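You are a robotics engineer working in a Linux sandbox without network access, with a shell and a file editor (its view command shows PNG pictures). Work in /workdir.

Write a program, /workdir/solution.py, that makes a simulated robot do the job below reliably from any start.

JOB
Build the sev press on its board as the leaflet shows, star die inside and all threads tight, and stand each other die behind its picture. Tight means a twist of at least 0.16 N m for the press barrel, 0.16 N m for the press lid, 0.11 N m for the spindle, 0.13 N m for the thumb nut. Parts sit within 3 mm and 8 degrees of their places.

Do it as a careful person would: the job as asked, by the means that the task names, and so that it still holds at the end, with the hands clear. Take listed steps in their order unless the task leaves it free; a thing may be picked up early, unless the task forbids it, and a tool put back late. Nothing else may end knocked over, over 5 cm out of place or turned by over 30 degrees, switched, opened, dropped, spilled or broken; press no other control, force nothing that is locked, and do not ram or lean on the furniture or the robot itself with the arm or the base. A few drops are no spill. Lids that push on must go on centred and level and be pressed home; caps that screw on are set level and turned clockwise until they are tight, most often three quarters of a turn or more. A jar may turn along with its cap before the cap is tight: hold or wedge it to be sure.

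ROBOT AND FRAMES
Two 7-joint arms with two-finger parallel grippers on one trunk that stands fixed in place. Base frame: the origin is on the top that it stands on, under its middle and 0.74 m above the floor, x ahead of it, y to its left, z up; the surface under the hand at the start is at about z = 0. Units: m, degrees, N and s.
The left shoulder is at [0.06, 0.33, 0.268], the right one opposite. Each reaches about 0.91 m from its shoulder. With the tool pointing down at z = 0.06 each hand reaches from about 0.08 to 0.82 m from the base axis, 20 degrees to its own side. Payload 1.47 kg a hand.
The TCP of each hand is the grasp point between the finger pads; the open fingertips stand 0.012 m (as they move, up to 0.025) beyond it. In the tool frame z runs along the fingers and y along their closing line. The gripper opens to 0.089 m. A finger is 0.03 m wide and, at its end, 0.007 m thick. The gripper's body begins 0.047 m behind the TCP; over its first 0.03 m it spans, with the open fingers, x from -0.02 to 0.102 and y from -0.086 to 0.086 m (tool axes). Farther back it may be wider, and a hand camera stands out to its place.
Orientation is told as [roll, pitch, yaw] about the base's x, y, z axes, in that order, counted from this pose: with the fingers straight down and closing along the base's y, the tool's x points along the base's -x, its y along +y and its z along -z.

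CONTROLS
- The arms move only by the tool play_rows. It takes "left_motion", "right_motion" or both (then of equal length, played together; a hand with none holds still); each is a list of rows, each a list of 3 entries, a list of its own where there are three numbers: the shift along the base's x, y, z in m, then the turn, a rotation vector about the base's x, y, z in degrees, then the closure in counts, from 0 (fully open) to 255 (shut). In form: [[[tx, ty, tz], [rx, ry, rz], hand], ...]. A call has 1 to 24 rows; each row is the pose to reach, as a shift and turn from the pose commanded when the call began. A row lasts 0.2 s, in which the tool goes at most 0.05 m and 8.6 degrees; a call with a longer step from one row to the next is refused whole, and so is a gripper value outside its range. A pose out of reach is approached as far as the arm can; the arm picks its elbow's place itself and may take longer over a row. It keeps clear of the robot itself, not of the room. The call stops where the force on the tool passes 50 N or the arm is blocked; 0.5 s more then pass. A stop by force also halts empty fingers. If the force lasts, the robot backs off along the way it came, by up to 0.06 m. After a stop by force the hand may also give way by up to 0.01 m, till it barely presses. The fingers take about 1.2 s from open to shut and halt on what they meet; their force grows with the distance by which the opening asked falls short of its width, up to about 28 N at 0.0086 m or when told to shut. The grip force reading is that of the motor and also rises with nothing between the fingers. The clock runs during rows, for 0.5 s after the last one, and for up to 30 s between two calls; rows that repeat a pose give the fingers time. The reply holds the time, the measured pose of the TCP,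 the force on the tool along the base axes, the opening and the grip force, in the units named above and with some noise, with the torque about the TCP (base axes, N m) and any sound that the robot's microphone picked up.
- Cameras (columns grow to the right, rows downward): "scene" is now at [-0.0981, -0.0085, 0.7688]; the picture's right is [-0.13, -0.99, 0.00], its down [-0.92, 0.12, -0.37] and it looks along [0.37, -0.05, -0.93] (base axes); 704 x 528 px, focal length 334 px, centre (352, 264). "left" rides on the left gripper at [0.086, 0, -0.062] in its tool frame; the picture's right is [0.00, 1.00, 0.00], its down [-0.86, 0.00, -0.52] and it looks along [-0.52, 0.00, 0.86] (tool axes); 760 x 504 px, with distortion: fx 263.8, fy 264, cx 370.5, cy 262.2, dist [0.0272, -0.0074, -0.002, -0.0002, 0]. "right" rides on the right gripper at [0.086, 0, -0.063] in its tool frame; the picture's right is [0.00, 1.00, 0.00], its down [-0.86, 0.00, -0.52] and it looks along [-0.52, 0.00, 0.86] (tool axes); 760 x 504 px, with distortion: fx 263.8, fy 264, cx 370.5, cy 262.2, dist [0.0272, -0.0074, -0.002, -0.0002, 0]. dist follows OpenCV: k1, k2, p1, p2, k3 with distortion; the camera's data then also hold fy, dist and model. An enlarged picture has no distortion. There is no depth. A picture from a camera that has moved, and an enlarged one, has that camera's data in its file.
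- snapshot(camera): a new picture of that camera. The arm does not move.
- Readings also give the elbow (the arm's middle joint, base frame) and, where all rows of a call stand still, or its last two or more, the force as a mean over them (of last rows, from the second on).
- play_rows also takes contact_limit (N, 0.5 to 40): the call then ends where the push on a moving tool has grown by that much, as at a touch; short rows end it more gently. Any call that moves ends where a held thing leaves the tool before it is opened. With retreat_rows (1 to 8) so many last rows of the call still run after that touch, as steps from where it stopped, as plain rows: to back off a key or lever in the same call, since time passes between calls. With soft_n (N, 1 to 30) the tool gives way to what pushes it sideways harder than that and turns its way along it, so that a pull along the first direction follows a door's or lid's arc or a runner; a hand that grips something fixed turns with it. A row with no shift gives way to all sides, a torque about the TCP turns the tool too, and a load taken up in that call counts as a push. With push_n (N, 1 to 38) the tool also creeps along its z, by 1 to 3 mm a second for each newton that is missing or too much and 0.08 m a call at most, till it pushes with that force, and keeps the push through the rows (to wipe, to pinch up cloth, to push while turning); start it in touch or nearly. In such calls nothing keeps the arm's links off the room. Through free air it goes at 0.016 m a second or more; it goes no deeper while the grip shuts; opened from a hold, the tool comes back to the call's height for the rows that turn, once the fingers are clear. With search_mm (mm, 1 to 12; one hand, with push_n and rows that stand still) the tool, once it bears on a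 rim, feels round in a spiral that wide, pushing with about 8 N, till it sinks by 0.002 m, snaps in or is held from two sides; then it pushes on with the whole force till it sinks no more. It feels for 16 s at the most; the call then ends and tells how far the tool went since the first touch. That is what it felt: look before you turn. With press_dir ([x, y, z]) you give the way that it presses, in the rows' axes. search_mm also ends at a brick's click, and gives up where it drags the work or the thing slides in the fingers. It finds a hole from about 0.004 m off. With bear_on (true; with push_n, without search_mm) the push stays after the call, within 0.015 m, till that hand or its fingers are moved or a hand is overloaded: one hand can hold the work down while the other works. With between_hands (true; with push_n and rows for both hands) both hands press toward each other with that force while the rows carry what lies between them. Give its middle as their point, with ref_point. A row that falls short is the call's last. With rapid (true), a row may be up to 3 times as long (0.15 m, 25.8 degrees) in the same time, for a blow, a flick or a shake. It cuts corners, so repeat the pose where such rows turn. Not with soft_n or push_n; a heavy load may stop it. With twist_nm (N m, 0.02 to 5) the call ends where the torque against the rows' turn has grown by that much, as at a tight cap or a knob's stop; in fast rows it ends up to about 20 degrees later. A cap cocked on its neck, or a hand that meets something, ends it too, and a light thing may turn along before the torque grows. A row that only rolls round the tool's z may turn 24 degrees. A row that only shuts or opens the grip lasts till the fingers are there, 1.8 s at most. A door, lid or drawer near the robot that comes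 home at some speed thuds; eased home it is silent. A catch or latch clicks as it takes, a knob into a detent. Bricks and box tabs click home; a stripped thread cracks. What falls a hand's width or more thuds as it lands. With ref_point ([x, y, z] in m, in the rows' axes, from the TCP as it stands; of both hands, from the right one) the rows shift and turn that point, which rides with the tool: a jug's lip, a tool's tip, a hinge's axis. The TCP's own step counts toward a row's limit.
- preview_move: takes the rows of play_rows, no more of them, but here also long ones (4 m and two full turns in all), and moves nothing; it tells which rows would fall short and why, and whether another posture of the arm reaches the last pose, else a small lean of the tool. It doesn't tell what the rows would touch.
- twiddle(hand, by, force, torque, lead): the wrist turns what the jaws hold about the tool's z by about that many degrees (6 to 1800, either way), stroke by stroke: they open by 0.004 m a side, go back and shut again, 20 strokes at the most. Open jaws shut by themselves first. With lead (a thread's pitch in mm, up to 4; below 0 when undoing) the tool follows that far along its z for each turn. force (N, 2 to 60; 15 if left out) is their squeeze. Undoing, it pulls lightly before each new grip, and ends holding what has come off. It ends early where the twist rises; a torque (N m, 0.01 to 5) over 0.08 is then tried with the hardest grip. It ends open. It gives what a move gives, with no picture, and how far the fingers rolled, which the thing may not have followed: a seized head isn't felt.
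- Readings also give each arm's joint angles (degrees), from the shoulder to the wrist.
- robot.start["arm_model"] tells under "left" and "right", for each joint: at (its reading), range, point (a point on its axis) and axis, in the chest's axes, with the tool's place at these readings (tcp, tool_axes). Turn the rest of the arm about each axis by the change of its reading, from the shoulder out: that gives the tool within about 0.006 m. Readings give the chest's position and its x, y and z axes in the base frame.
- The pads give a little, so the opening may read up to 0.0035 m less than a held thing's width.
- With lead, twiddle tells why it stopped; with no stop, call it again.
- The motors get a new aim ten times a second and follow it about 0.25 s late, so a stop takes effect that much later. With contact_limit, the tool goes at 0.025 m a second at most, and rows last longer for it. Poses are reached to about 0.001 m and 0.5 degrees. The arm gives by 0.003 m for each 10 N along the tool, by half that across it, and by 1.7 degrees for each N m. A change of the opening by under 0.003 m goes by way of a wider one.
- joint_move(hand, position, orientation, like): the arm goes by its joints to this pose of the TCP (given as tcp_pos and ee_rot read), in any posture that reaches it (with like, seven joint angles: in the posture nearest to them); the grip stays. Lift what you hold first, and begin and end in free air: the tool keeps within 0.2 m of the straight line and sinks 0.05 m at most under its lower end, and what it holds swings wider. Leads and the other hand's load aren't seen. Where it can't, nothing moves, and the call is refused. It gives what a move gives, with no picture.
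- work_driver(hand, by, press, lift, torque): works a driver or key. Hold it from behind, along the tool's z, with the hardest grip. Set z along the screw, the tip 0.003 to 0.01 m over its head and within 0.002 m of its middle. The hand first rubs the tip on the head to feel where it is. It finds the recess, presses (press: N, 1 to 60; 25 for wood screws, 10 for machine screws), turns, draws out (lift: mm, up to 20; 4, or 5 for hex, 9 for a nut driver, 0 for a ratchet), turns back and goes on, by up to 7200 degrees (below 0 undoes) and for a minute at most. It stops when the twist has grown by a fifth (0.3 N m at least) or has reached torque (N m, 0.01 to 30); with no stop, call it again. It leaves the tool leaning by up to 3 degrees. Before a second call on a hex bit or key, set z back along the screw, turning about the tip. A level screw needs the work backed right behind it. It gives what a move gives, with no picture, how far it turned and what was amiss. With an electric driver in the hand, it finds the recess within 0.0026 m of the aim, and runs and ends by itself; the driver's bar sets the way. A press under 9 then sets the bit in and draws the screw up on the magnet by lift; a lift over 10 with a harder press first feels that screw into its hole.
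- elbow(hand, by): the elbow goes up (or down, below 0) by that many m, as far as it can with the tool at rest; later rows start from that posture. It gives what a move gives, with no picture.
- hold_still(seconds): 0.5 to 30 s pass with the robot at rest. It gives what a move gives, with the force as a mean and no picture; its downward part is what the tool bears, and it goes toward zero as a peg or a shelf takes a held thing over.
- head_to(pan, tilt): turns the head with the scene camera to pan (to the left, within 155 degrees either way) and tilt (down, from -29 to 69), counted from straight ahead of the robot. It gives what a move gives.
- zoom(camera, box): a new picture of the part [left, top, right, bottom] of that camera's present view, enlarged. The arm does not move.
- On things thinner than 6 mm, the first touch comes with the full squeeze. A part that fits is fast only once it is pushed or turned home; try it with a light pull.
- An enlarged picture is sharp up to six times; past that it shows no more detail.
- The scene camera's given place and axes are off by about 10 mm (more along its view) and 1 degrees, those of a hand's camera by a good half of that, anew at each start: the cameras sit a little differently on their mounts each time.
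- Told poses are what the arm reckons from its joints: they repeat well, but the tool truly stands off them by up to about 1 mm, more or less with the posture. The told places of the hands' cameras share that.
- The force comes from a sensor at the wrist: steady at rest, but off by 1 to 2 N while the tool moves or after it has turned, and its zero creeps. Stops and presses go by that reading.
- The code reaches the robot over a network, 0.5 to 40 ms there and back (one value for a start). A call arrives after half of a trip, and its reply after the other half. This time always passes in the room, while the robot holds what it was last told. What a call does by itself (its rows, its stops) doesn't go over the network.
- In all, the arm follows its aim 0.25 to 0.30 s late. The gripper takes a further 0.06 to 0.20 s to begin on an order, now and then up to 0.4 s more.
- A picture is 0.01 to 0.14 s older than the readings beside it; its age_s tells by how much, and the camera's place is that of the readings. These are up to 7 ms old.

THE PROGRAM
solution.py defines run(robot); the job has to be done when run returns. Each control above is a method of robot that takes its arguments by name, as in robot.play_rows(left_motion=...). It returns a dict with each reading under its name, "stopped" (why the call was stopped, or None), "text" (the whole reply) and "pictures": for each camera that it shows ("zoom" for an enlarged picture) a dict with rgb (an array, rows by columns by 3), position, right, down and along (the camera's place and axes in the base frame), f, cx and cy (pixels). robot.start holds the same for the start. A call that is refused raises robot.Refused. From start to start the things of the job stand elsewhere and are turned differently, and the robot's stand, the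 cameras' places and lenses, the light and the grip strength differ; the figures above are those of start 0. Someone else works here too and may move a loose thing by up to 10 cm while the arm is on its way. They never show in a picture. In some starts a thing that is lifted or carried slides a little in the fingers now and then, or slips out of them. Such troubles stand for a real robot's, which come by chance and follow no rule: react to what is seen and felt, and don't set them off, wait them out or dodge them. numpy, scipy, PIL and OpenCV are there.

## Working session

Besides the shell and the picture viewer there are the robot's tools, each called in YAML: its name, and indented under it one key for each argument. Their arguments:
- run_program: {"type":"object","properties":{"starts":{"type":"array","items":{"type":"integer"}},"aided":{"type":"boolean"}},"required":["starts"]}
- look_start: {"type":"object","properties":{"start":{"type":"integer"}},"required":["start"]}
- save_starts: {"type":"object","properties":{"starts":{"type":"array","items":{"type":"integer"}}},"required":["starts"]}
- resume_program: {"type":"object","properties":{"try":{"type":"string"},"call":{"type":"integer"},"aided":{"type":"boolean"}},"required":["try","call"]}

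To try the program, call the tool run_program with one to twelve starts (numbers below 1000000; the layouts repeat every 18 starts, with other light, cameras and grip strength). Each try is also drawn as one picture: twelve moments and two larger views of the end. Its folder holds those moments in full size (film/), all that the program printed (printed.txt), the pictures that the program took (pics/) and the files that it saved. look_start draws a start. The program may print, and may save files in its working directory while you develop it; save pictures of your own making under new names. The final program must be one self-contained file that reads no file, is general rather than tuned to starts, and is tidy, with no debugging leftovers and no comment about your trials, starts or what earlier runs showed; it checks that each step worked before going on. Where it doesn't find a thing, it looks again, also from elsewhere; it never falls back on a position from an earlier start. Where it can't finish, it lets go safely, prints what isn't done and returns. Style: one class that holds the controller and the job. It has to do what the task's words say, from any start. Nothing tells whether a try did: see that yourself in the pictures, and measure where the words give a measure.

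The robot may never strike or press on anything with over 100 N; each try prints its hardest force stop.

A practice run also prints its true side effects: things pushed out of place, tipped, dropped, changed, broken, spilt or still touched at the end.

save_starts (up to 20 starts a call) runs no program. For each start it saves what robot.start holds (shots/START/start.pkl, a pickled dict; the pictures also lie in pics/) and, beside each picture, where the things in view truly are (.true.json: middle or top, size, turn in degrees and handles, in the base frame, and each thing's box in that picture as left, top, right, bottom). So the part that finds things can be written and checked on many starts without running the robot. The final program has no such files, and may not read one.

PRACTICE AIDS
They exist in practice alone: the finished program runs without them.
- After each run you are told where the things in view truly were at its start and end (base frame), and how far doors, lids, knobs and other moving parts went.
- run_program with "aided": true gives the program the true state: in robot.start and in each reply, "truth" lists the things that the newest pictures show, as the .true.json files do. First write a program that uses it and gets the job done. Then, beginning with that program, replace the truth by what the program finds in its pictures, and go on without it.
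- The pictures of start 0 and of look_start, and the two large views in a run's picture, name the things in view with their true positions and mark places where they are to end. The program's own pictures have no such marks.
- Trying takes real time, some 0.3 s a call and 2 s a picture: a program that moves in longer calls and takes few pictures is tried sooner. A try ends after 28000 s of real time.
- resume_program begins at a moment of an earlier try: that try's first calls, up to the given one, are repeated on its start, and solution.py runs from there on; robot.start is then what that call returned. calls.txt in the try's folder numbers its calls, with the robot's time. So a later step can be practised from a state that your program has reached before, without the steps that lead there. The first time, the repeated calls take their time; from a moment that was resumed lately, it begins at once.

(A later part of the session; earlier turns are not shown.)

```bash
cd /workdir; cat src/a_geometry.py src/b_models.py
```

```text
"""Builds the sev press on its board, as its leaflet shows, with two arms.

Every thing of the job has a small model (edges, solids, colours). The models are found in the
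pictures by colour and then fitted to the edges. The cameras are calibrated on the board. Each part
is measured where it stands, again in the fingers, and once more where it was put.

Poses are 4 x 4 matrices in the base frame, in metres; the models are written in millimetres.
"""
import collections
import contextlib
import itertools

import cv2
import numpy as np
from scipy.optimize import least_squares
from scipy.spatial.transform import Rotation

MM = 0.001
UP = np.array([0.0, 0.0, 1.0])


# ---------------------------------------------------------------- poses

def pose(place=(0, 0, 0), axes=np.eye(3)):
    result = np.eye(4)
    result[:3, :3], result[:3, 3] = axes, place
    return result


def shift(x=0.0, y=0.0, z=0.0):
    return pose((x, y, z))


def turn(axis, degrees):
    return pose(axes=Rotation.from_euler(axis, degrees, degrees=True).as_matrix())


def inverse(a):
    return pose(-a[:3, :3].T @ a[:3, 3], a[:3, :3].T)


def carry(a, points):
    return points @ a[:3, :3].T + a[:3, 3]


def nudged(a, step):
    """The pose shifted by step[:3] and turned about its own origin by step[3:] (radians)."""
    return pose(a[:3, 3] + step[:3], Rotation.from_rotvec(step[3:]).as_matrix() @ a[:3, :3])


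def step_between(a, b):
    """The step that nudges pose a to pose b."""
    return np.r_[b[:3, 3] - a[:3, 3], Rotation.from_matrix(b[:3, :3] @ a[:3, :3].T).as_rotvec()]


def wrap(degrees, period=360):
    return (degrees + period / 2) % period - period / 2


def yaw_of(a):
    return np.degrees(np.arctan2(a[1, 0], a[0, 0]))


def pointing_down(place, yaw):
    """The tool's pose with its fingers straight down."""
    return pose(place) @ turn("z", yaw) @ turn("y", 180)


def tool_yaw(a):
    return wrap(yaw_of(a) + 180)


# ---------------------------------------------------------------- models
# An edge is an array of samples (point, tangent). A solid is (pose, half sizes, bore), a box where
# the bore is None and else a cylinder or tube about its z.

def circle(radius, z, x=0.0, y=0.0, count=40):
    a = (np.arange(count) + 0.5) * 2 * np.pi / count
    return np.c_[(x + radius * np.cos(a)) * MM, (y + radius * np.sin(a)) * MM, np.full(count, z * MM),
                 -np.sin(a), np.cos(a), np.zeros(count)]


def line(a, b, count):
    a, b = np.array(a, float) * MM, np.array(b, float) * MM
    along = (np.arange(count)[:, None] + 1.0) / (count + 1)
    return np.c_[a + along * (b - a), np.tile((b - a) / np.linalg.norm(b - a), (count, 1))]


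def polygon(corners, z, spacing):
    corners = [np.r_[c, z] for c in corners]
    return np.vstack([line(a, b, max(1, round(np.linalg.norm(b - a) / spacing)))
                      for a, b in zip(corners, corners[1:] + corners[:1])])


def rectangle(length, width, z, spacing, x=0.0, y=0.0):
    signs = ((-1, -1), (1, -1), (1, 1), (-1, 1))
    return polygon([(x + i * length / 2, y + j * width / 2) for i, j in signs], z, spacing)


def around(radius, count, first=0.0):
    return [(radius * np.cos(a), radius * np.sin(a)) for a in np.radians(first + np.arange(count) * 360 / count)]


def hexagon(across, z, x=0.0):
    return polygon([(x + i, j) for i, j in around(across / np.sqrt(3), 6)], z, 5)


def moved(a, edges):
    return np.c_[carry(a, edges[:, :3]), edges[:, 3:] @ a[:3, :3].T]


def box(x, y, z):
    """A box between these bounds."""
    bounds = np.array([x, y, z], float) * MM
    return pose(bounds.mean(1)), np.abs(bounds[:, 1] - bounds[:, 0]) / 2, None


def tube(radius, z, bore=0.0, x=0.0, y=0.0):
    return (shift(x * MM, y * MM, (z[0] + z[1]) / 2 * MM),
            np.array([radius, radius, (z[1] - z[0]) / 2]) * MM, bore * MM)


def model(edges, solids, paint=(), limbs=(), period=0, tilts=180):
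    """paint: (colour, samples) to find it by; limbs: (radius, from z, to z) of its round walls;
    period: the turn about z after which it looks the same, 0 if it is round; tilts: 90 if both its ends are alike."""
    skin = np.vstack([skin_of(solid) for solid in solids])
    middle = (skin.min(0) + skin.max(0)) / 2
    core = [skin_of((at, np.maximum(half - 0.003, 0), bore)) for at, half, bore in solids]
    core = np.vstack([points[np.linspace(0, len(points) - 1, 3 + round(np.ptp(points, axis=0).max() / 0.01)).astype(int)] for points in core])
    return dict(edges=np.vstack(edges), solids=solids, limbs=limbs, period=period, tilts=tilts, skin=skin, core=core, middle=middle,
                paint=[(colour, np.vstack(samples)[:, :3]) for colour, samples in paint],
                radius=np.linalg.norm(skin - middle, axis=1).max())


def skin_of(solid, spacing=0.012):
    """Points spread over a solid's outside."""
    at, half, bore = solid
    grid = [np.linspace(-h, h, 2 + int(2 * h / spacing)) for h in half]
    if bore is None:
        points = np.array(list(itertools.product(*grid)))
        points = points[(np.abs(points) > half - 1e-9).any(1)]
    else:
        points = np.array([(x, y, z) for x, y in around(half[0], 12) for z in grid[2]])
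    return carry(at, points)


def distance(solids, points):
    """How far points are outside the nearest of these solids; below 0 within one."""
    nearest = np.full(points.shape[:-1], np.inf)
    for at, half, bore in solids:
        local = (points - at[:3, 3]) @ at[:3, :3]
        if bore is None:
            out = np.abs(local) - half
        else:
            r = np.hypot(local[..., 0], local[..., 1])
            out = np.stack([np.maximum(r - half[0], bore - r if bore else -1), np.abs(local[..., 2]) - half[2]], -1)
        nearest = np.minimum(nearest, np.linalg.norm(np.maximum(out, 0), axis=-1) + np.minimum(out.max(-1), 0))
    return nearest


def placed(at, solids):
    return [(at @ a, half, bore) for a, half, bore in solids]


def holes(radius, middles, z, count):
    return np.vstack([circle(radius, z, x, y, count) for x, y in middles])


def die_pattern(name, z):
    """The outlines of a die's holes on its face at z; y is up when it stands."""
    if name == "three hole die":
        return holes(4.5, around(11, 3, 90), z, 16)
    if name == "coarse die":
        return holes(3, [(0, 0)] + around(13, 6), z, 10)
    if name == "fine die":
        return holes(1.1, [(0, 0)] + around(6, 6) + around(11.5, 12) + around(17, 18), z, 4)
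    if name == "ribbon die":
        return np.vstack([rectangle(30, 2.4, z, 2.5, y=y) for y in (-7, 7)])
    return polygon([c for pair in zip(around(9, 6), around(4, 6, 30)) for c in pair], z, 2.5)


def die_model(pattern=()):
    return model([circle(25.4, -1.5, count=56), circle(25.4, 1.5, count=56), *pattern], [tube(25.4, (-1.5, 1.5))],
                 paint=[("warm", [circle(20, 0, count=12)]), ("table", [circle(33, 0, count=12)])],
                 period=60 if pattern else 0, tilts=90)


def leaflet_model():
    lean = shift(y=-0.0965) @ turn("x", 63)
    margins = [line((-200, 4, 0), (200, 4, 0), 14)] + [line((x, 0, 0), (x, 280, 0), 6) for x in (-204, 204)]
    beside = [line((-200, -112, 0), (200, -112, 0), 14)] + [line((x, -100, 0), (x, -70, 40), 4) for x in (-226, 226)]
    behind = [box((-210, 210), (-90 + z / 2, 96), (0, z)) for z in range(30, 266, 45)]
    return model([moved(lean, rectangle(420, 297, 0, 12, y=148.5))],
                 placed(lean, [box((-210, 210), (0, 297), (-4, 0))]) + behind,
                 paint=[("grey", [moved(lean, m) for m in margins]), ("table", beside)], period=360)


SPARE_DIES = ("fine die", "coarse die", "ribbon die", "three hole die")
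PICTURES = [(x, y) for y in (14.9, -42.1) for x in (25, 92)]
SLOTS = [(x, y + 25.1) for x, y in PICTURES]
POCKET = -65
STANDING = turn("x", 90)

MODELS = {
    "board": model(
        [rectangle(260, 130, 24, 8), hexagon(60.1, 24, POCKET), holes(17.2, PICTURES, 24, 24)]
        + [rectangle(45.5, 3.9, 24, 5, x, y) for x, y in SLOTS],
        [box((-130, 130), (-65, 65), (0, 16)), box((-130, -100), (-65, 65), (16, 24)), box((-30, 130), (-65, 65), (16, 24)),
         box((-100, -30), (30, 65), (16, 24)), box((-100, -30), (-65, -30), (16, 24))],
        paint=[("warm", [rectangle(236, 106, 24, 35)]), ("bright", [holes(9, PICTURES, 24, 4)]),
               ("table", [rectangle(300, 170, 15, 45)])], period=360),
    "leaflet": leaflet_model(),
    "die holder": model(
        [rectangle(220, 70, 18, 6)], [box((-110, 110), (-35, 35), (0, 18))],
        paint=[("warm", [rectangle(204, 54, 18, 25)]), ("table", [rectangle(254, 104, 12, 30)])], period=180),
    "parts holder": model(
        [rectangle(80, 150, 12, 5), circle(12, 40, y=40, count=16)],
        [box((-40, 40), (-75, 75), (0, 12)), tube(12, (12, 40), y=40), tube(15, (12, 24), y=-40)],
        paint=[("warm", [rectangle(64, 134, 12, 20)]), ("brass", [circle(17, 26, y=-40, count=8)]),
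               ("table", [rectangle(110, 180, 8, 25)])], period=360),
    "cross handle": model(
        [rectangle(52.2, 22.2, 11.8, 3), rectangle(8.9, 8.9, 11.8, 1.5)]
        + [line((-26, y, 3.8), (26, y, 3.8), 10) for y in (-11.1, 11.1)]
        + [rectangle(35, 21, z, 6, x) for x in (-44, 44) for z in (0.6, 15.4)],
        [box((-26, 26), (-11, 11), (4, 11.7)), box((-61.5, -26.5), (-10.5, 10.5), (0.6, 15.4)),
         box((26.5, 61.5), (-10.5, 10.5), (0.6, 15.4))],
        paint=[("red", [rectangle(24, 8, 12, 12, x) for x in (-44, 44)]), ("brass", [rectangle(40, 14, 11, 14)]),
               ("table", [rectangle(144, 46, 8, 20)])], period=180, tilts=90),
    "press barrel": model(
        [circle(22.8, 93.6, count=56), circle(25, 95, count=40), circle(25.8, 1, count=40)],
        [tube(25.7, (1, 93.6), 22.9)], limbs=[(25.9, 14, 82)],
        paint=[("warm", [circle(24, 94, count=12)]), ("warm", [line((0, 0, 0), (0, 0, 70), 6)]),
               ("table", [circle(38, 90, count=16), circle(38, 5, count=16)])], tilts=90),
    "die ring": model(
        [hexagon(59, 20), hexagon(59, 0), circle(27.5, 20), circle(21, 3), circle(21, 0)],
        [tube(29.5, (0, 20), 27.3), tube(29.5, (0, 3), 21)],
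        paint=[("warm", [circle(28.5, 18, count=12)]), ("table", [circle(6, 8, count=4)]),
               ("table", [circle(46, 10, count=16)])], period=60),
    "press lid": model(
        [circle(30, 15.7, count=56), circle(30, 0), circle(12.2, 27.8, count=20), circle(6.8, 27.8, count=16),
         circle(5.3, 26, count=20), circle(27, 0), circle(5.3, 12, count=16)],
        [tube(30, (0, 12), 26.5), tube(30, (12, 15.7), 5.3), tube(12.2, (15.7, 26), 5.3), tube(12.2, (26, 27.8), 6.8)], limbs=[(30, 2, 14)],
        paint=[("warm", [circle(24, 14, count=12), circle(14, 16, count=8)]), ("brass", [circle(20, 16, count=8)]),
               ("table", [circle(42, 9, count=16)])]),
    "piston": model(
        [circle(22.1, 7.8, count=56), circle(22.1, 0, count=24), circle(6, 73, count=16), circle(7, 71.9, count=16)],
        [tube(22.1, (0, 7.8)), tube(7, (7.8, 71.9))], limbs=[(7, 12, 68)],
        paint=[("grey", [circle(15, 8, count=12)]), ("table", [circle(32, 5, count=16)])]),
    "thumb nut": model(
        [circle(12.5, 15.6), circle(8, 19.6, count=24), circle(12.5, 0), circle(4.4, 0, count=16)],
        [tube(12.5, (0, 15.6)), tube(8, (15.6, 19.6))], limbs=[(12.5, 2, 14)],
        paint=[("brass", [circle(5, 18, count=6)]), ("table", [circle(26, 10, count=16)])]),
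    "spindle": model(
        [circle(10.6, 82), circle(10.6, 70), circle(2.2, 100, count=12), circle(2.6, 0, count=16), circle(4.8, 22, count=12)],
        [tube(2.6, (0, 1.4)), tube(3.9, (1.4, 22)), tube(4.8, (22, 70)), tube(10.6, (70, 82)), box((-4, 4), (-4, 4), (82, 88)),
         tube(2.9, (88, 99))], limbs=[(10.7, 71, 81), (4.85, 24, 68), (3.9, 3, 20), (2.9, 90, 99)],
        paint=[("grey", [circle(6, 80, count=6)]), ("table", [circle(20, 78, count=12)])]),
    "star die": die_model([die_pattern("star die", 1.5)]),
    **{name: die_model() for name in SPARE_DIES},
}
SQUARE = model([rectangle(8, 8, 82, 1), rectangle(8, 8, 88, 1), rectangle(6.2, 6.2, 89, 1.5)]
               + [line((x, y, 82), (x, y, 88), 6) for x, y in around(5.6, 4, 45)], MODELS["spindle"]["solids"][3:], period=90)


def finger_tip(opening):
    """How far the fingertips stand beyond the TCP: they swing on links 55 mm long."""
    return np.sqrt(0.055 ** 2 - (opening / 2 - 0.009) ** 2) - 0.030


def hand_solids(opening):
    """The gripper and its camera in the tool's frame."""
    tip, y = finger_tip(opening) / MM, opening / 2 / MM
    solids = [box((-20, 20), (-62 - y * 0.54, 62 + y * 0.54), (-77, -42)), box((-42, 42), (-60, 60), (-170, -60))]
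    for side in (-1, 1):
        solids += [box((-15, 15), (side * y, side * (y + 7)), (tip - 18, tip)),
                   box((-15, 15), (side * y, side * (y + 13)), (tip - 42, tip - 18)),
                   box((-18, 18), (side * y, side * (y + 22)), (tip - 56, tip - 42)),
                   box((-18, 18), (side * y, side * (y + 38)), (tip - 72, tip - 56))]
    return solids


CAMERA_SOLID = box((40, 102), (-25, 25), (-110, -47))
```

```bash
cd /workdir; cat src/c_vision.py src/d_arm.py
```

```text
# ---------------------------------------------------------------- pictures
# A view is a dict: rgb, camera (its pose: right, down, along), f and centre, and what is worked
# out from the picture when it is first needed.

def told_camera(picture):
    axes = np.array([picture["right"], picture["down"], picture["along"]]).T
    return pose(picture["position"], Rotation.from_matrix(axes).as_matrix())


def pixels(view, seen):
    """The pixels of points that are given in the camera's frame."""
    return seen[..., :2] / np.maximum(seen[..., 2:], 1e-3) * view["f"] + view["centre"]


def project(view, points):
    return pixels(view, carry(inverse(view["camera"]), points))


def inside(view, at, margin=3):
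    height, width = view["rgb"].shape[:2]
    return (at[..., 0] > margin) & (at[..., 0] < width - margin) & (at[..., 1] > margin) & (at[..., 1] < height - margin)


def pixel_size(view, point):
    return max(carry(inverse(view["camera"]), point)[2], 0.02) / view["f"]


def sample(image, at):
    at = np.clip(at, -9, 9999).astype(np.float32)
    return np.concatenate([cv2.remap(image, part[..., 0], part[..., 1], cv2.INTER_LINEAR)
                           for part in np.array_split(at, 1 + len(at) // 30000)])


def smooth(view):
    if "smooth" not in view:
        view["smooth"] = cv2.GaussianBlur(16 * np.sqrt(view["rgb"].astype(np.float32)), (0, 0), 0.9)
    return view["smooth"]


def edge_field(view, blur):
    """Two channels that tell, by doubled angles, how clear an edge is at each pixel and how it runs."""
    if "field" not in view:
        gx, gy = (cv2.Sobel(smooth(view), cv2.CV_32F, *order) / 8 for order in ((1, 0), (0, 1)))
        xx, yy, xy = (gx * gx).sum(2), (gy * gy).sum(2), (gx * gy).sum(2)
        view["field"] = np.dstack([xx - yy, 2 * xy]) / (xx + yy + 9)[..., None]
    return cv2.GaussianBlur(view["field"], (0, 0), blur)


def colours(view):
    """For each colour, how well each pixel matches it, judged against the table's own colour."""
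    if "colours" not in view:
        log = np.log(cv2.GaussianBlur(view["rgb"].astype(np.float32), (0, 0), 0.8) + 8)
        tones = np.dstack([log[..., 0] - log[..., 2], log[..., 1] - log[..., 2], log.mean(2)])
        spots = project(view, np.array([(x, y, 0) for x in np.arange(0, 0.62, 0.01) for y in np.arange(-0.6, 0.6, 0.01)]))
        spots = spots[inside(view, spots)]
        table = sample(tones, spots[None])[0] if len(spots) > 50 else tones[::9, ::9].reshape(-1, 3)
        tones -= np.median(table[table[:, 0] <= np.percentile(table[:, 0], 10) + 0.15], axis=0)
        warmth, yellow, light = np.moveaxis(tones, 2, 0)

        def ramp(value, nought, one):
            return np.clip((value - nought) / (one - nought), 0, 1).astype(np.float32)

        warm, share = ramp(warmth, 0.45, 0.7), yellow / np.maximum(warmth, 0.3)
        view["colours"] = dict(
            table=ramp(np.abs(warmth), 0.28, 0.16), warm=warm, brass=warm * ramp(share, 0.52, 0.6),
            red=ramp(warmth, 0.45, 0.6) * ramp(share, 0.42, 0.33), bright=ramp(light, 0.1, 0.4) * ramp(warmth, 0.25, 0.4),
            grey=ramp(warmth, 0.17, 0.28) * ramp(warmth, 0.75, 0.55) * ramp(light, -0.3, 0),
            white=ramp(light, 0.35, 0.5) * ramp(warmth, 0.6, 0.45))
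    return view["colours"]


def outline(shape, at, eye):
    """A model's edges at this pose, with the lines where its round walls turn away from the eye."""
    edges = [shape["edges"]]
    x, y, _ = carry(inverse(at), eye) / MM
    for radius, low, high in shape["limbs"]:
        if np.hypot(x, y) > 1.2 * radius:
            for side in (-1, 1):
                a = np.arctan2(y, x) + side * np.arccos(radius / np.hypot(x, y))
                foot = radius * np.cos(a), radius * np.sin(a)
                edges.append(line((*foot, low), (*foot, high), 3 + round((high - low) / 6)))
    return moved(at, np.vstack(edges))


def in_sight(view, points, own, others, count=48):
    """Which points are in the picture and hidden neither by their own solids nor by others."""
    rays = view["camera"][:3, 3] - points
    lengths = np.linalg.norm(rays, axis=1)
    steps = np.geomspace(0.001, min(0.35, max(lengths.min() - 0.03, 0.01)), count)
    along = points[:, None] + (rays / lengths[:, None])[:, None] * steps[:, None]
    middle = along.mean(0)
    spread = np.linalg.norm(along - middle, axis=2).max(0)
    others = [solid for solid in others if (distance([solid], middle) < spread + 0.003).any()]
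    return (inside(view, project(view, points)) & (distance(own, along) > -0.3 * MM).all(1)
            & (distance(others, along) > np.minimum(0.05 * steps, 1.5 * MM) - 0.5 * MM).all(1))


def visible_edges(view, shape, at, others):
    """The edge samples that the view shows, in the model's own frame."""
    edges = outline(shape, at, view["camera"][:3, 3])
    return moved(inverse(at), edges[in_sight(view, edges[:, :3], placed(at, shape["solids"]), others)])


def normals(view, edges):
    along = project(view, edges[:, :3] + 1e-4 * edges[:, 3:]) - project(view, edges[:, :3])
    along /= np.linalg.norm(along, axis=1)[:, None] + 1e-12
    return np.c_[along[:, 1], -along[:, 0]]


def edge_score(view, edges, offsets, field):
    """How well these edges lie on the picture's edges, for each of the offsets."""
    x, y = normals(view, edges).T
    seen = carry(inverse(view["camera"]), edges[:, :3]) + (offsets @ view["camera"][:3, :3])[:, None]
    found = sample(field, pixels(view, seen))
    return (found[..., 0] * (x * x - y * y) + found[..., 1] * 2 * x * y).mean(1)


def paint_score(view, shape, at, offsets):
    """How well a model's colours match the picture, for each of the offsets."""
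    score = np.ones(len(offsets))
    for colour, points in shape["paint"]:
        seen = carry(inverse(view["camera"]) @ at, points) + (offsets @ view["camera"][:3, :3])[:, None]
        score *= sample(colours(view)[colour], pixels(view, seen)).mean(1)
    return score


def square_grid(reach, step):
    ticks = np.arange(-int(reach / step), int(reach / step) + 1) * step
    return np.array([(x, y, 0) for x in ticks for y in ticks])


def search_edges(view, edges, at, reach, swing, plane=np.eye(3)):
    """The pose, within reach along the plane and within swing degrees about its normal, that fits best."""
    size = pixel_size(view, carry(at, edges[:, :3].mean(0)))
    arm = np.linalg.norm(np.cross(edges[:, :3] @ at[:3, :3].T, plane[:, 2]), axis=1).max()
    edges = edges[::1 + len(edges) // 160]
    while True:
        step = max(reach / 12, 1.5 * size)
        angle = np.degrees(1.5 * step / arm)
        offsets, field, trials = square_grid(reach, step) @ plane.T, edge_field(view, step / size / 2), []
        for k in range(-int(swing / angle), int(swing / angle) + 1):
            turned = nudged(at, np.r_[0, 0, 0, plane[:, 2] * np.radians(k * angle)])
            scores = edge_score(view, moved(turned, edges), offsets, field)
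            trials.append((scores.max(), pose(offsets[scores.argmax()]) @ turned))
        at = max(trials, key=lambda trial: trial[0])[1]
        if step <= 3 * size:
            return at
        reach, swing = 2.5 * step, min(swing, 1.5 * angle)


def match_edges(view, edges, reach):
    """For each sample the gap in pixels to the picture's edge (nan if none), and how it changes
    as the sample shifts."""
    at, across = project(view, edges[:, :3]), normals(view, edges)
    along = np.c_[-across[:, 1], across[:, 0]]
    steps = np.arange(-reach - 1.5, reach + 1.6, 0.5)
    profile = sum(sample(smooth(view), (at + k * along)[:, None] + across[:, None] * steps[:, None]) for k in (-1.5, 0, 1.5))
    slope = np.linalg.norm(profile[:, 2:] - profile[:, :-2], axis=2) / 3
    before, peak, after, steps = slope[:, :-2], slope[:, 1:-1], slope[:, 2:], steps[2:-2]
    merit = np.sqrt(peak) * np.exp(-0.5 * (steps / reach) ** 2) * ((peak >= before) & (peak >= after) & (peak > 2.5))
    best = np.arange(len(at)), merit.argmax(1)
    gap = steps[best[1]] + 0.25 * (before - after)[best] / np.minimum((before - 2 * peak + after)[best], -1e-6)
    seen = carry(inverse(view["camera"]), edges[:, :3])
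    change = np.c_[across, -(across * seen[:, :2]).sum(1) / seen[:, 2]] * view["f"] / seen[:, 2:]
    return np.where(merit[best] > 0, gap, np.nan), change @ view["camera"][:3, :3].T


def edge_equations(view, edges, about, reach):
    """Weighted normal equations for the step about a point that brings the edges onto the picture's."""
    gap, change = match_edges(view, edges, reach)
    found, gap = ~np.isnan(gap), np.nan_to_num(gap)
    rows = np.c_[change, np.cross(edges[:, :3] - about, change)]
    weights = found / (1 + (gap / (0.3 * reach)) ** 2) ** 2 * min(1, 60 / len(edges)) / (0.25 * reach) ** 2
    return rows.T * weights @ rows, rows.T * weights @ gap


def tolerance(view, point):
    """How many pixels an edge may be off its model and still count."""
    return max(1.2, 0.3 * MM / pixel_size(view, point))


def agreement(view, edges):
    """The share of these edges that the picture bears out."""
    if not len(edges):
        return 0.0
    near = tolerance(view, edges[:, :3].mean(0))
    return np.mean(np.abs(np.nan_to_num(match_edges(view, edges, 1.6 * near)[0], nan=99)) < near)


def fit_edges(sights, at, prior, slack, reaches=(4, 4, 3, 3, 2, 2, 1.6, 1.6)):
    """Refines a pose on (view, edges) pairs; slack tells how far it may stray from the prior (a 6 x 6
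    covariance). Gives the pose and its agreement with the pictures."""
    nears = [tolerance(view, carry(at, edges[:, :3].mean(0))) for view, edges in sights]
    stiffness = np.linalg.inv(slack)
    for reach in reaches:
        matrices, vectors = zip(*[edge_equations(view, moved(at, edges), at[:3, 3], reach * near)
                                  for (view, edges), near in zip(sights, nears)])
        at = nudged(at, np.linalg.solve(sum(matrices) + stiffness, sum(vectors) + stiffness @ step_between(at, prior)))
    return at, np.mean([agreement(view, moved(at, edges)) for view, edges in sights])


def slack_of(millimetres, degrees, axes=np.eye(3)):
    """A covariance from the likely errors along and about these axes."""
    both = np.kron(np.eye(2), axes)
    return both @ np.diag(np.r_[np.array(millimetres) * MM, np.radians(degrees)] ** 2) @ both.T


def candidates(view, shape, rests, spots, count):
    """The poses on these spots where a model's colours match best, for each way it may rest."""
    spots = spots[inside(view, project(view, spots + shape["middle"][2] * UP))]
    found = []
    for rest, period in rests if len(spots) else ():
        angle = max(np.degrees(0.008 / shape["radius"]), 3)
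        for yaw in np.arange(0, period, angle) if period else [0]:
            at = turn("z", yaw) @ rest
            scores = paint_score(view, shape, at, spots)
            found += [(scores[i], pose(spots[i]) @ at) for i in np.argsort(-scores)[:60] if scores[i] > 0.12]
    best = []
    for score, at in sorted(found, key=lambda item: -item[0]):
        if len(best) < count and all(np.linalg.norm(at[:3, 3] - other[:3, 3]) > 0.4 * shape["radius"] for other in best):
            best.append(at)
    return best


def detect(view, shape, rests, spots, others, depth_error):
    """The best match of a model in a view, as (merit, pose), or None."""
    best = None
    for guess in candidates(view, shape, rests, spots, 4):
        edges = visible_edges(view, shape, guess, others)
        if len(edges) < 0.25 * len(shape["edges"]) or distance(others, carry(guess, shape["middle"])) < 0:
            continue
        at = search_edges(view, edges, guess, 0.012, np.degrees(0.016 / shape["radius"]))
        at, share = fit_edges([(view, edges)], at, at, slack_of((5, 5, depth_error), (0.3, 0.3, 5)))
        eye = view["camera"][:3, 3]
        merit = share * paint_score(view, shape, at, np.zeros((1, 3)))[0] ** 0.5
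        at[:3, 3] = eye + (at[:3, 3] - eye) * (eye[2] - guess[2, 3]) / (eye[2] - at[2, 3])
        if best is None or merit > best[0]:
            best = merit, at
    return best


def attitudes(shape):
    """Turns that are spread over all the ways in which a part may lie."""
    step = np.clip(np.degrees(0.008 / shape["radius"]), 9, 22.5)
    for tilt in np.linspace(0, shape["tilts"], 1 + round(shape["tilts"] / step)):
        count = round(360 * max(np.sin(np.radians(tilt)), shape["period"] > 0) / step)
        for yaw, twist in itertools.product(np.linspace(0, 360, max(count, 1), endpoint=False), {0, shape["period"] / 2}):
            yield turn("z", yaw) @ turn("y", tilt) @ turn("z", twist)


def silhouette(view, solids):
    """The pixels that these solids cover, holes and all."""
    mask = np.zeros(view["rgb"].shape[:2], np.uint8)
    for solid in solids:
        seen = carry(inverse(view["camera"]), skin_of(solid, 0.05))
        corners = pixels(view, seen[seen[:, 2] > 0.01]).round().astype(np.int32)
        if len(corners):
            cv2.fillConvexPoly(mask, cv2.convexHull(corners), 1)
    return mask


def on_level(view, at, height):
    """The points at this height that these pixels show."""
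    rays = np.c_[(at - view["centre"]) / view["f"], np.ones(len(at))] @ view["camera"][:3, :3].T
    return view["camera"][:3, 3] + rays * (height - view["camera"][2, 3]) / np.minimum(rays[:, 2:], -1e-3)


def thinned(edges, spacing):
    """Edge samples that are about evenly far apart."""
    return edges[np.sort(np.unique((edges[:, :3] / spacing).round(), axis=0, return_index=True)[1])]


def lying_poses(views, paints, shape, point):
    """The likeliest poses of a part that lies anyhow at about this point; paints tell where it may show in the views."""
    step = np.clip(shape["radius"] / 14, 0.0015, 0.003)
    blurs = [0.6 * step / pixel_size(view, point) for view in views]
    fields = [edge_field(view, blur) for view, blur in zip(views, blurs)]
    paints = [cv2.GaussianBlur(paint.astype(np.float32), (0, 0), blur) for paint, blur in zip(paints, blurs)]
    grid = square_grid(0.5 * shape["radius"] + 0.01, step) + point * [1, 1, 0]
    grid, found = np.vstack([grid + height * UP for height in np.arange(0, 0.03, 3 * step)]), []
    for axes in attitudes(shape):
        centred = axes @ pose(-shape["middle"])
        spots = grid - carry(centred, shape["skin"])[:, 2].min() * UP
        covered = sum(sample(paint, project(view, carry(centred, shape["core"]) + spots[:, None])).mean(1) for view, paint in zip(views, paints))
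        chosen = np.argsort(-covered)[:200]
        at, scores = pose(spots[chosen[0]]) @ centred, 0.25 * covered[chosen]
        for view, field in zip(views, fields) if covered.max() > 0.25 * len(views) else ():
            edges = thinned(outline(shape, at, view["camera"][:3, 3]), 1.5 * step)
            edges = edges[in_sight(view, edges[:, :3], placed(at, shape["solids"]), [], 12)]
            if len(edges) > 15:
                scores += edge_score(view, edges, spots[chosen] - spots[chosen[0]], field)
        found.append((scores.max(), pose(spots[chosen[scores.argmax()]]) @ centred))
    return [at for _, at in sorted(found, key=lambda item: -item[0])[:20]]


# ---------------------------------------------------------------- the arms

def spin(axis, radians):
    cross = np.array([[0, -axis[2], axis[1]], [axis[2], 0, -axis[0]], [-axis[1], axis[0], 0]])
    return np.eye(3) + np.sin(radians) * cross + (1 - np.cos(radians)) * cross @ cross


def arm_chain(arm, angles):
    """The tool's pose, and the joints' points and axes, at these joint angles."""
    a, points, axes = arm["chest"], [], []
    for point, axis, angle in zip(arm["point"], arm["axis"], np.radians(angles - arm["at"])):
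        points.append(carry(a, point))
        axes.append(a[:3, :3] @ axis)
        turned = spin(axis, angle)
        a = a @ pose(point - turned @ point, turned)
    return a @ arm["tool"], np.array(points), np.array(axes)


def arm_solve(arm, target, angles, wrist=None):
    """Joint angles near the given ones for this tool pose, with joint 5 near wrist if that is
    given; None if there are none. The joints' ranges aren't heeded."""
    angles = np.array(angles, float)
    for _ in range(60):
        tool, points, axes = arm_chain(arm, angles)
        miss = step_between(tool, target) * [1, 1, 1, 0.3, 0.3, 0.3]
        jacobian = np.r_[np.cross(axes, tool[:3, 3] - points).T, 0.3 * axes.T]
        if wrist is not None:
            jacobian = np.r_[jacobian, [[0, 0, 0.002, 0, 0, 0, 0], [0, 0, 0, 0, 0.006, 0, 0]]]
            miss = np.r_[miss, np.radians([-0.002 * angles[2], 0.006 * (wrist - angles[4])])]
        step = np.degrees(np.linalg.solve(jacobian.T @ jacobian + 2e-5 * np.eye(7), jacobian.T @ miss))
        angles += step * min(1, 20 / (np.abs(step).max() + 1e-9))
        if np.abs(step).max() < 0.1:
            break
    return angles if np.linalg.norm(miss[:6]) < 0.002 else None


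def joint_room(arm, angles):
    """How many degrees each joint is from the end of its range."""
    return np.minimum(angles - arm["range"][:, 0], arm["range"][:, 1] - angles)


def segment_points(a, b, count):
    return a + np.linspace(0, 1, count)[:, None] * (b - a)


def between(a, b, length, degrees):
    """Evenly spaced poses from a (left out) to b."""
    step = step_between(a, b)
    count = max(1, int(np.ceil(max(np.linalg.norm(step[:3]) / length, np.degrees(np.linalg.norm(step[3:])) / degrees) - 1e-6)))
    return [nudged(a, step * (i + 1) / count) for i in range(count)]


def along(start, waypoints, length, degrees):
    legs = [(a, b) for a, b in zip([start] + waypoints, waypoints) if not np.allclose(a, b)]
    return [p for a, b in legs for p in between(a, b, length, degrees)] or [start]


def as_rows(start, poses, closure):
    steps = [step_between(start, p) for p in poses]
    return [[s[:3].tolist(), np.degrees(s[3:]).tolist(), closure] for s in steps]
```

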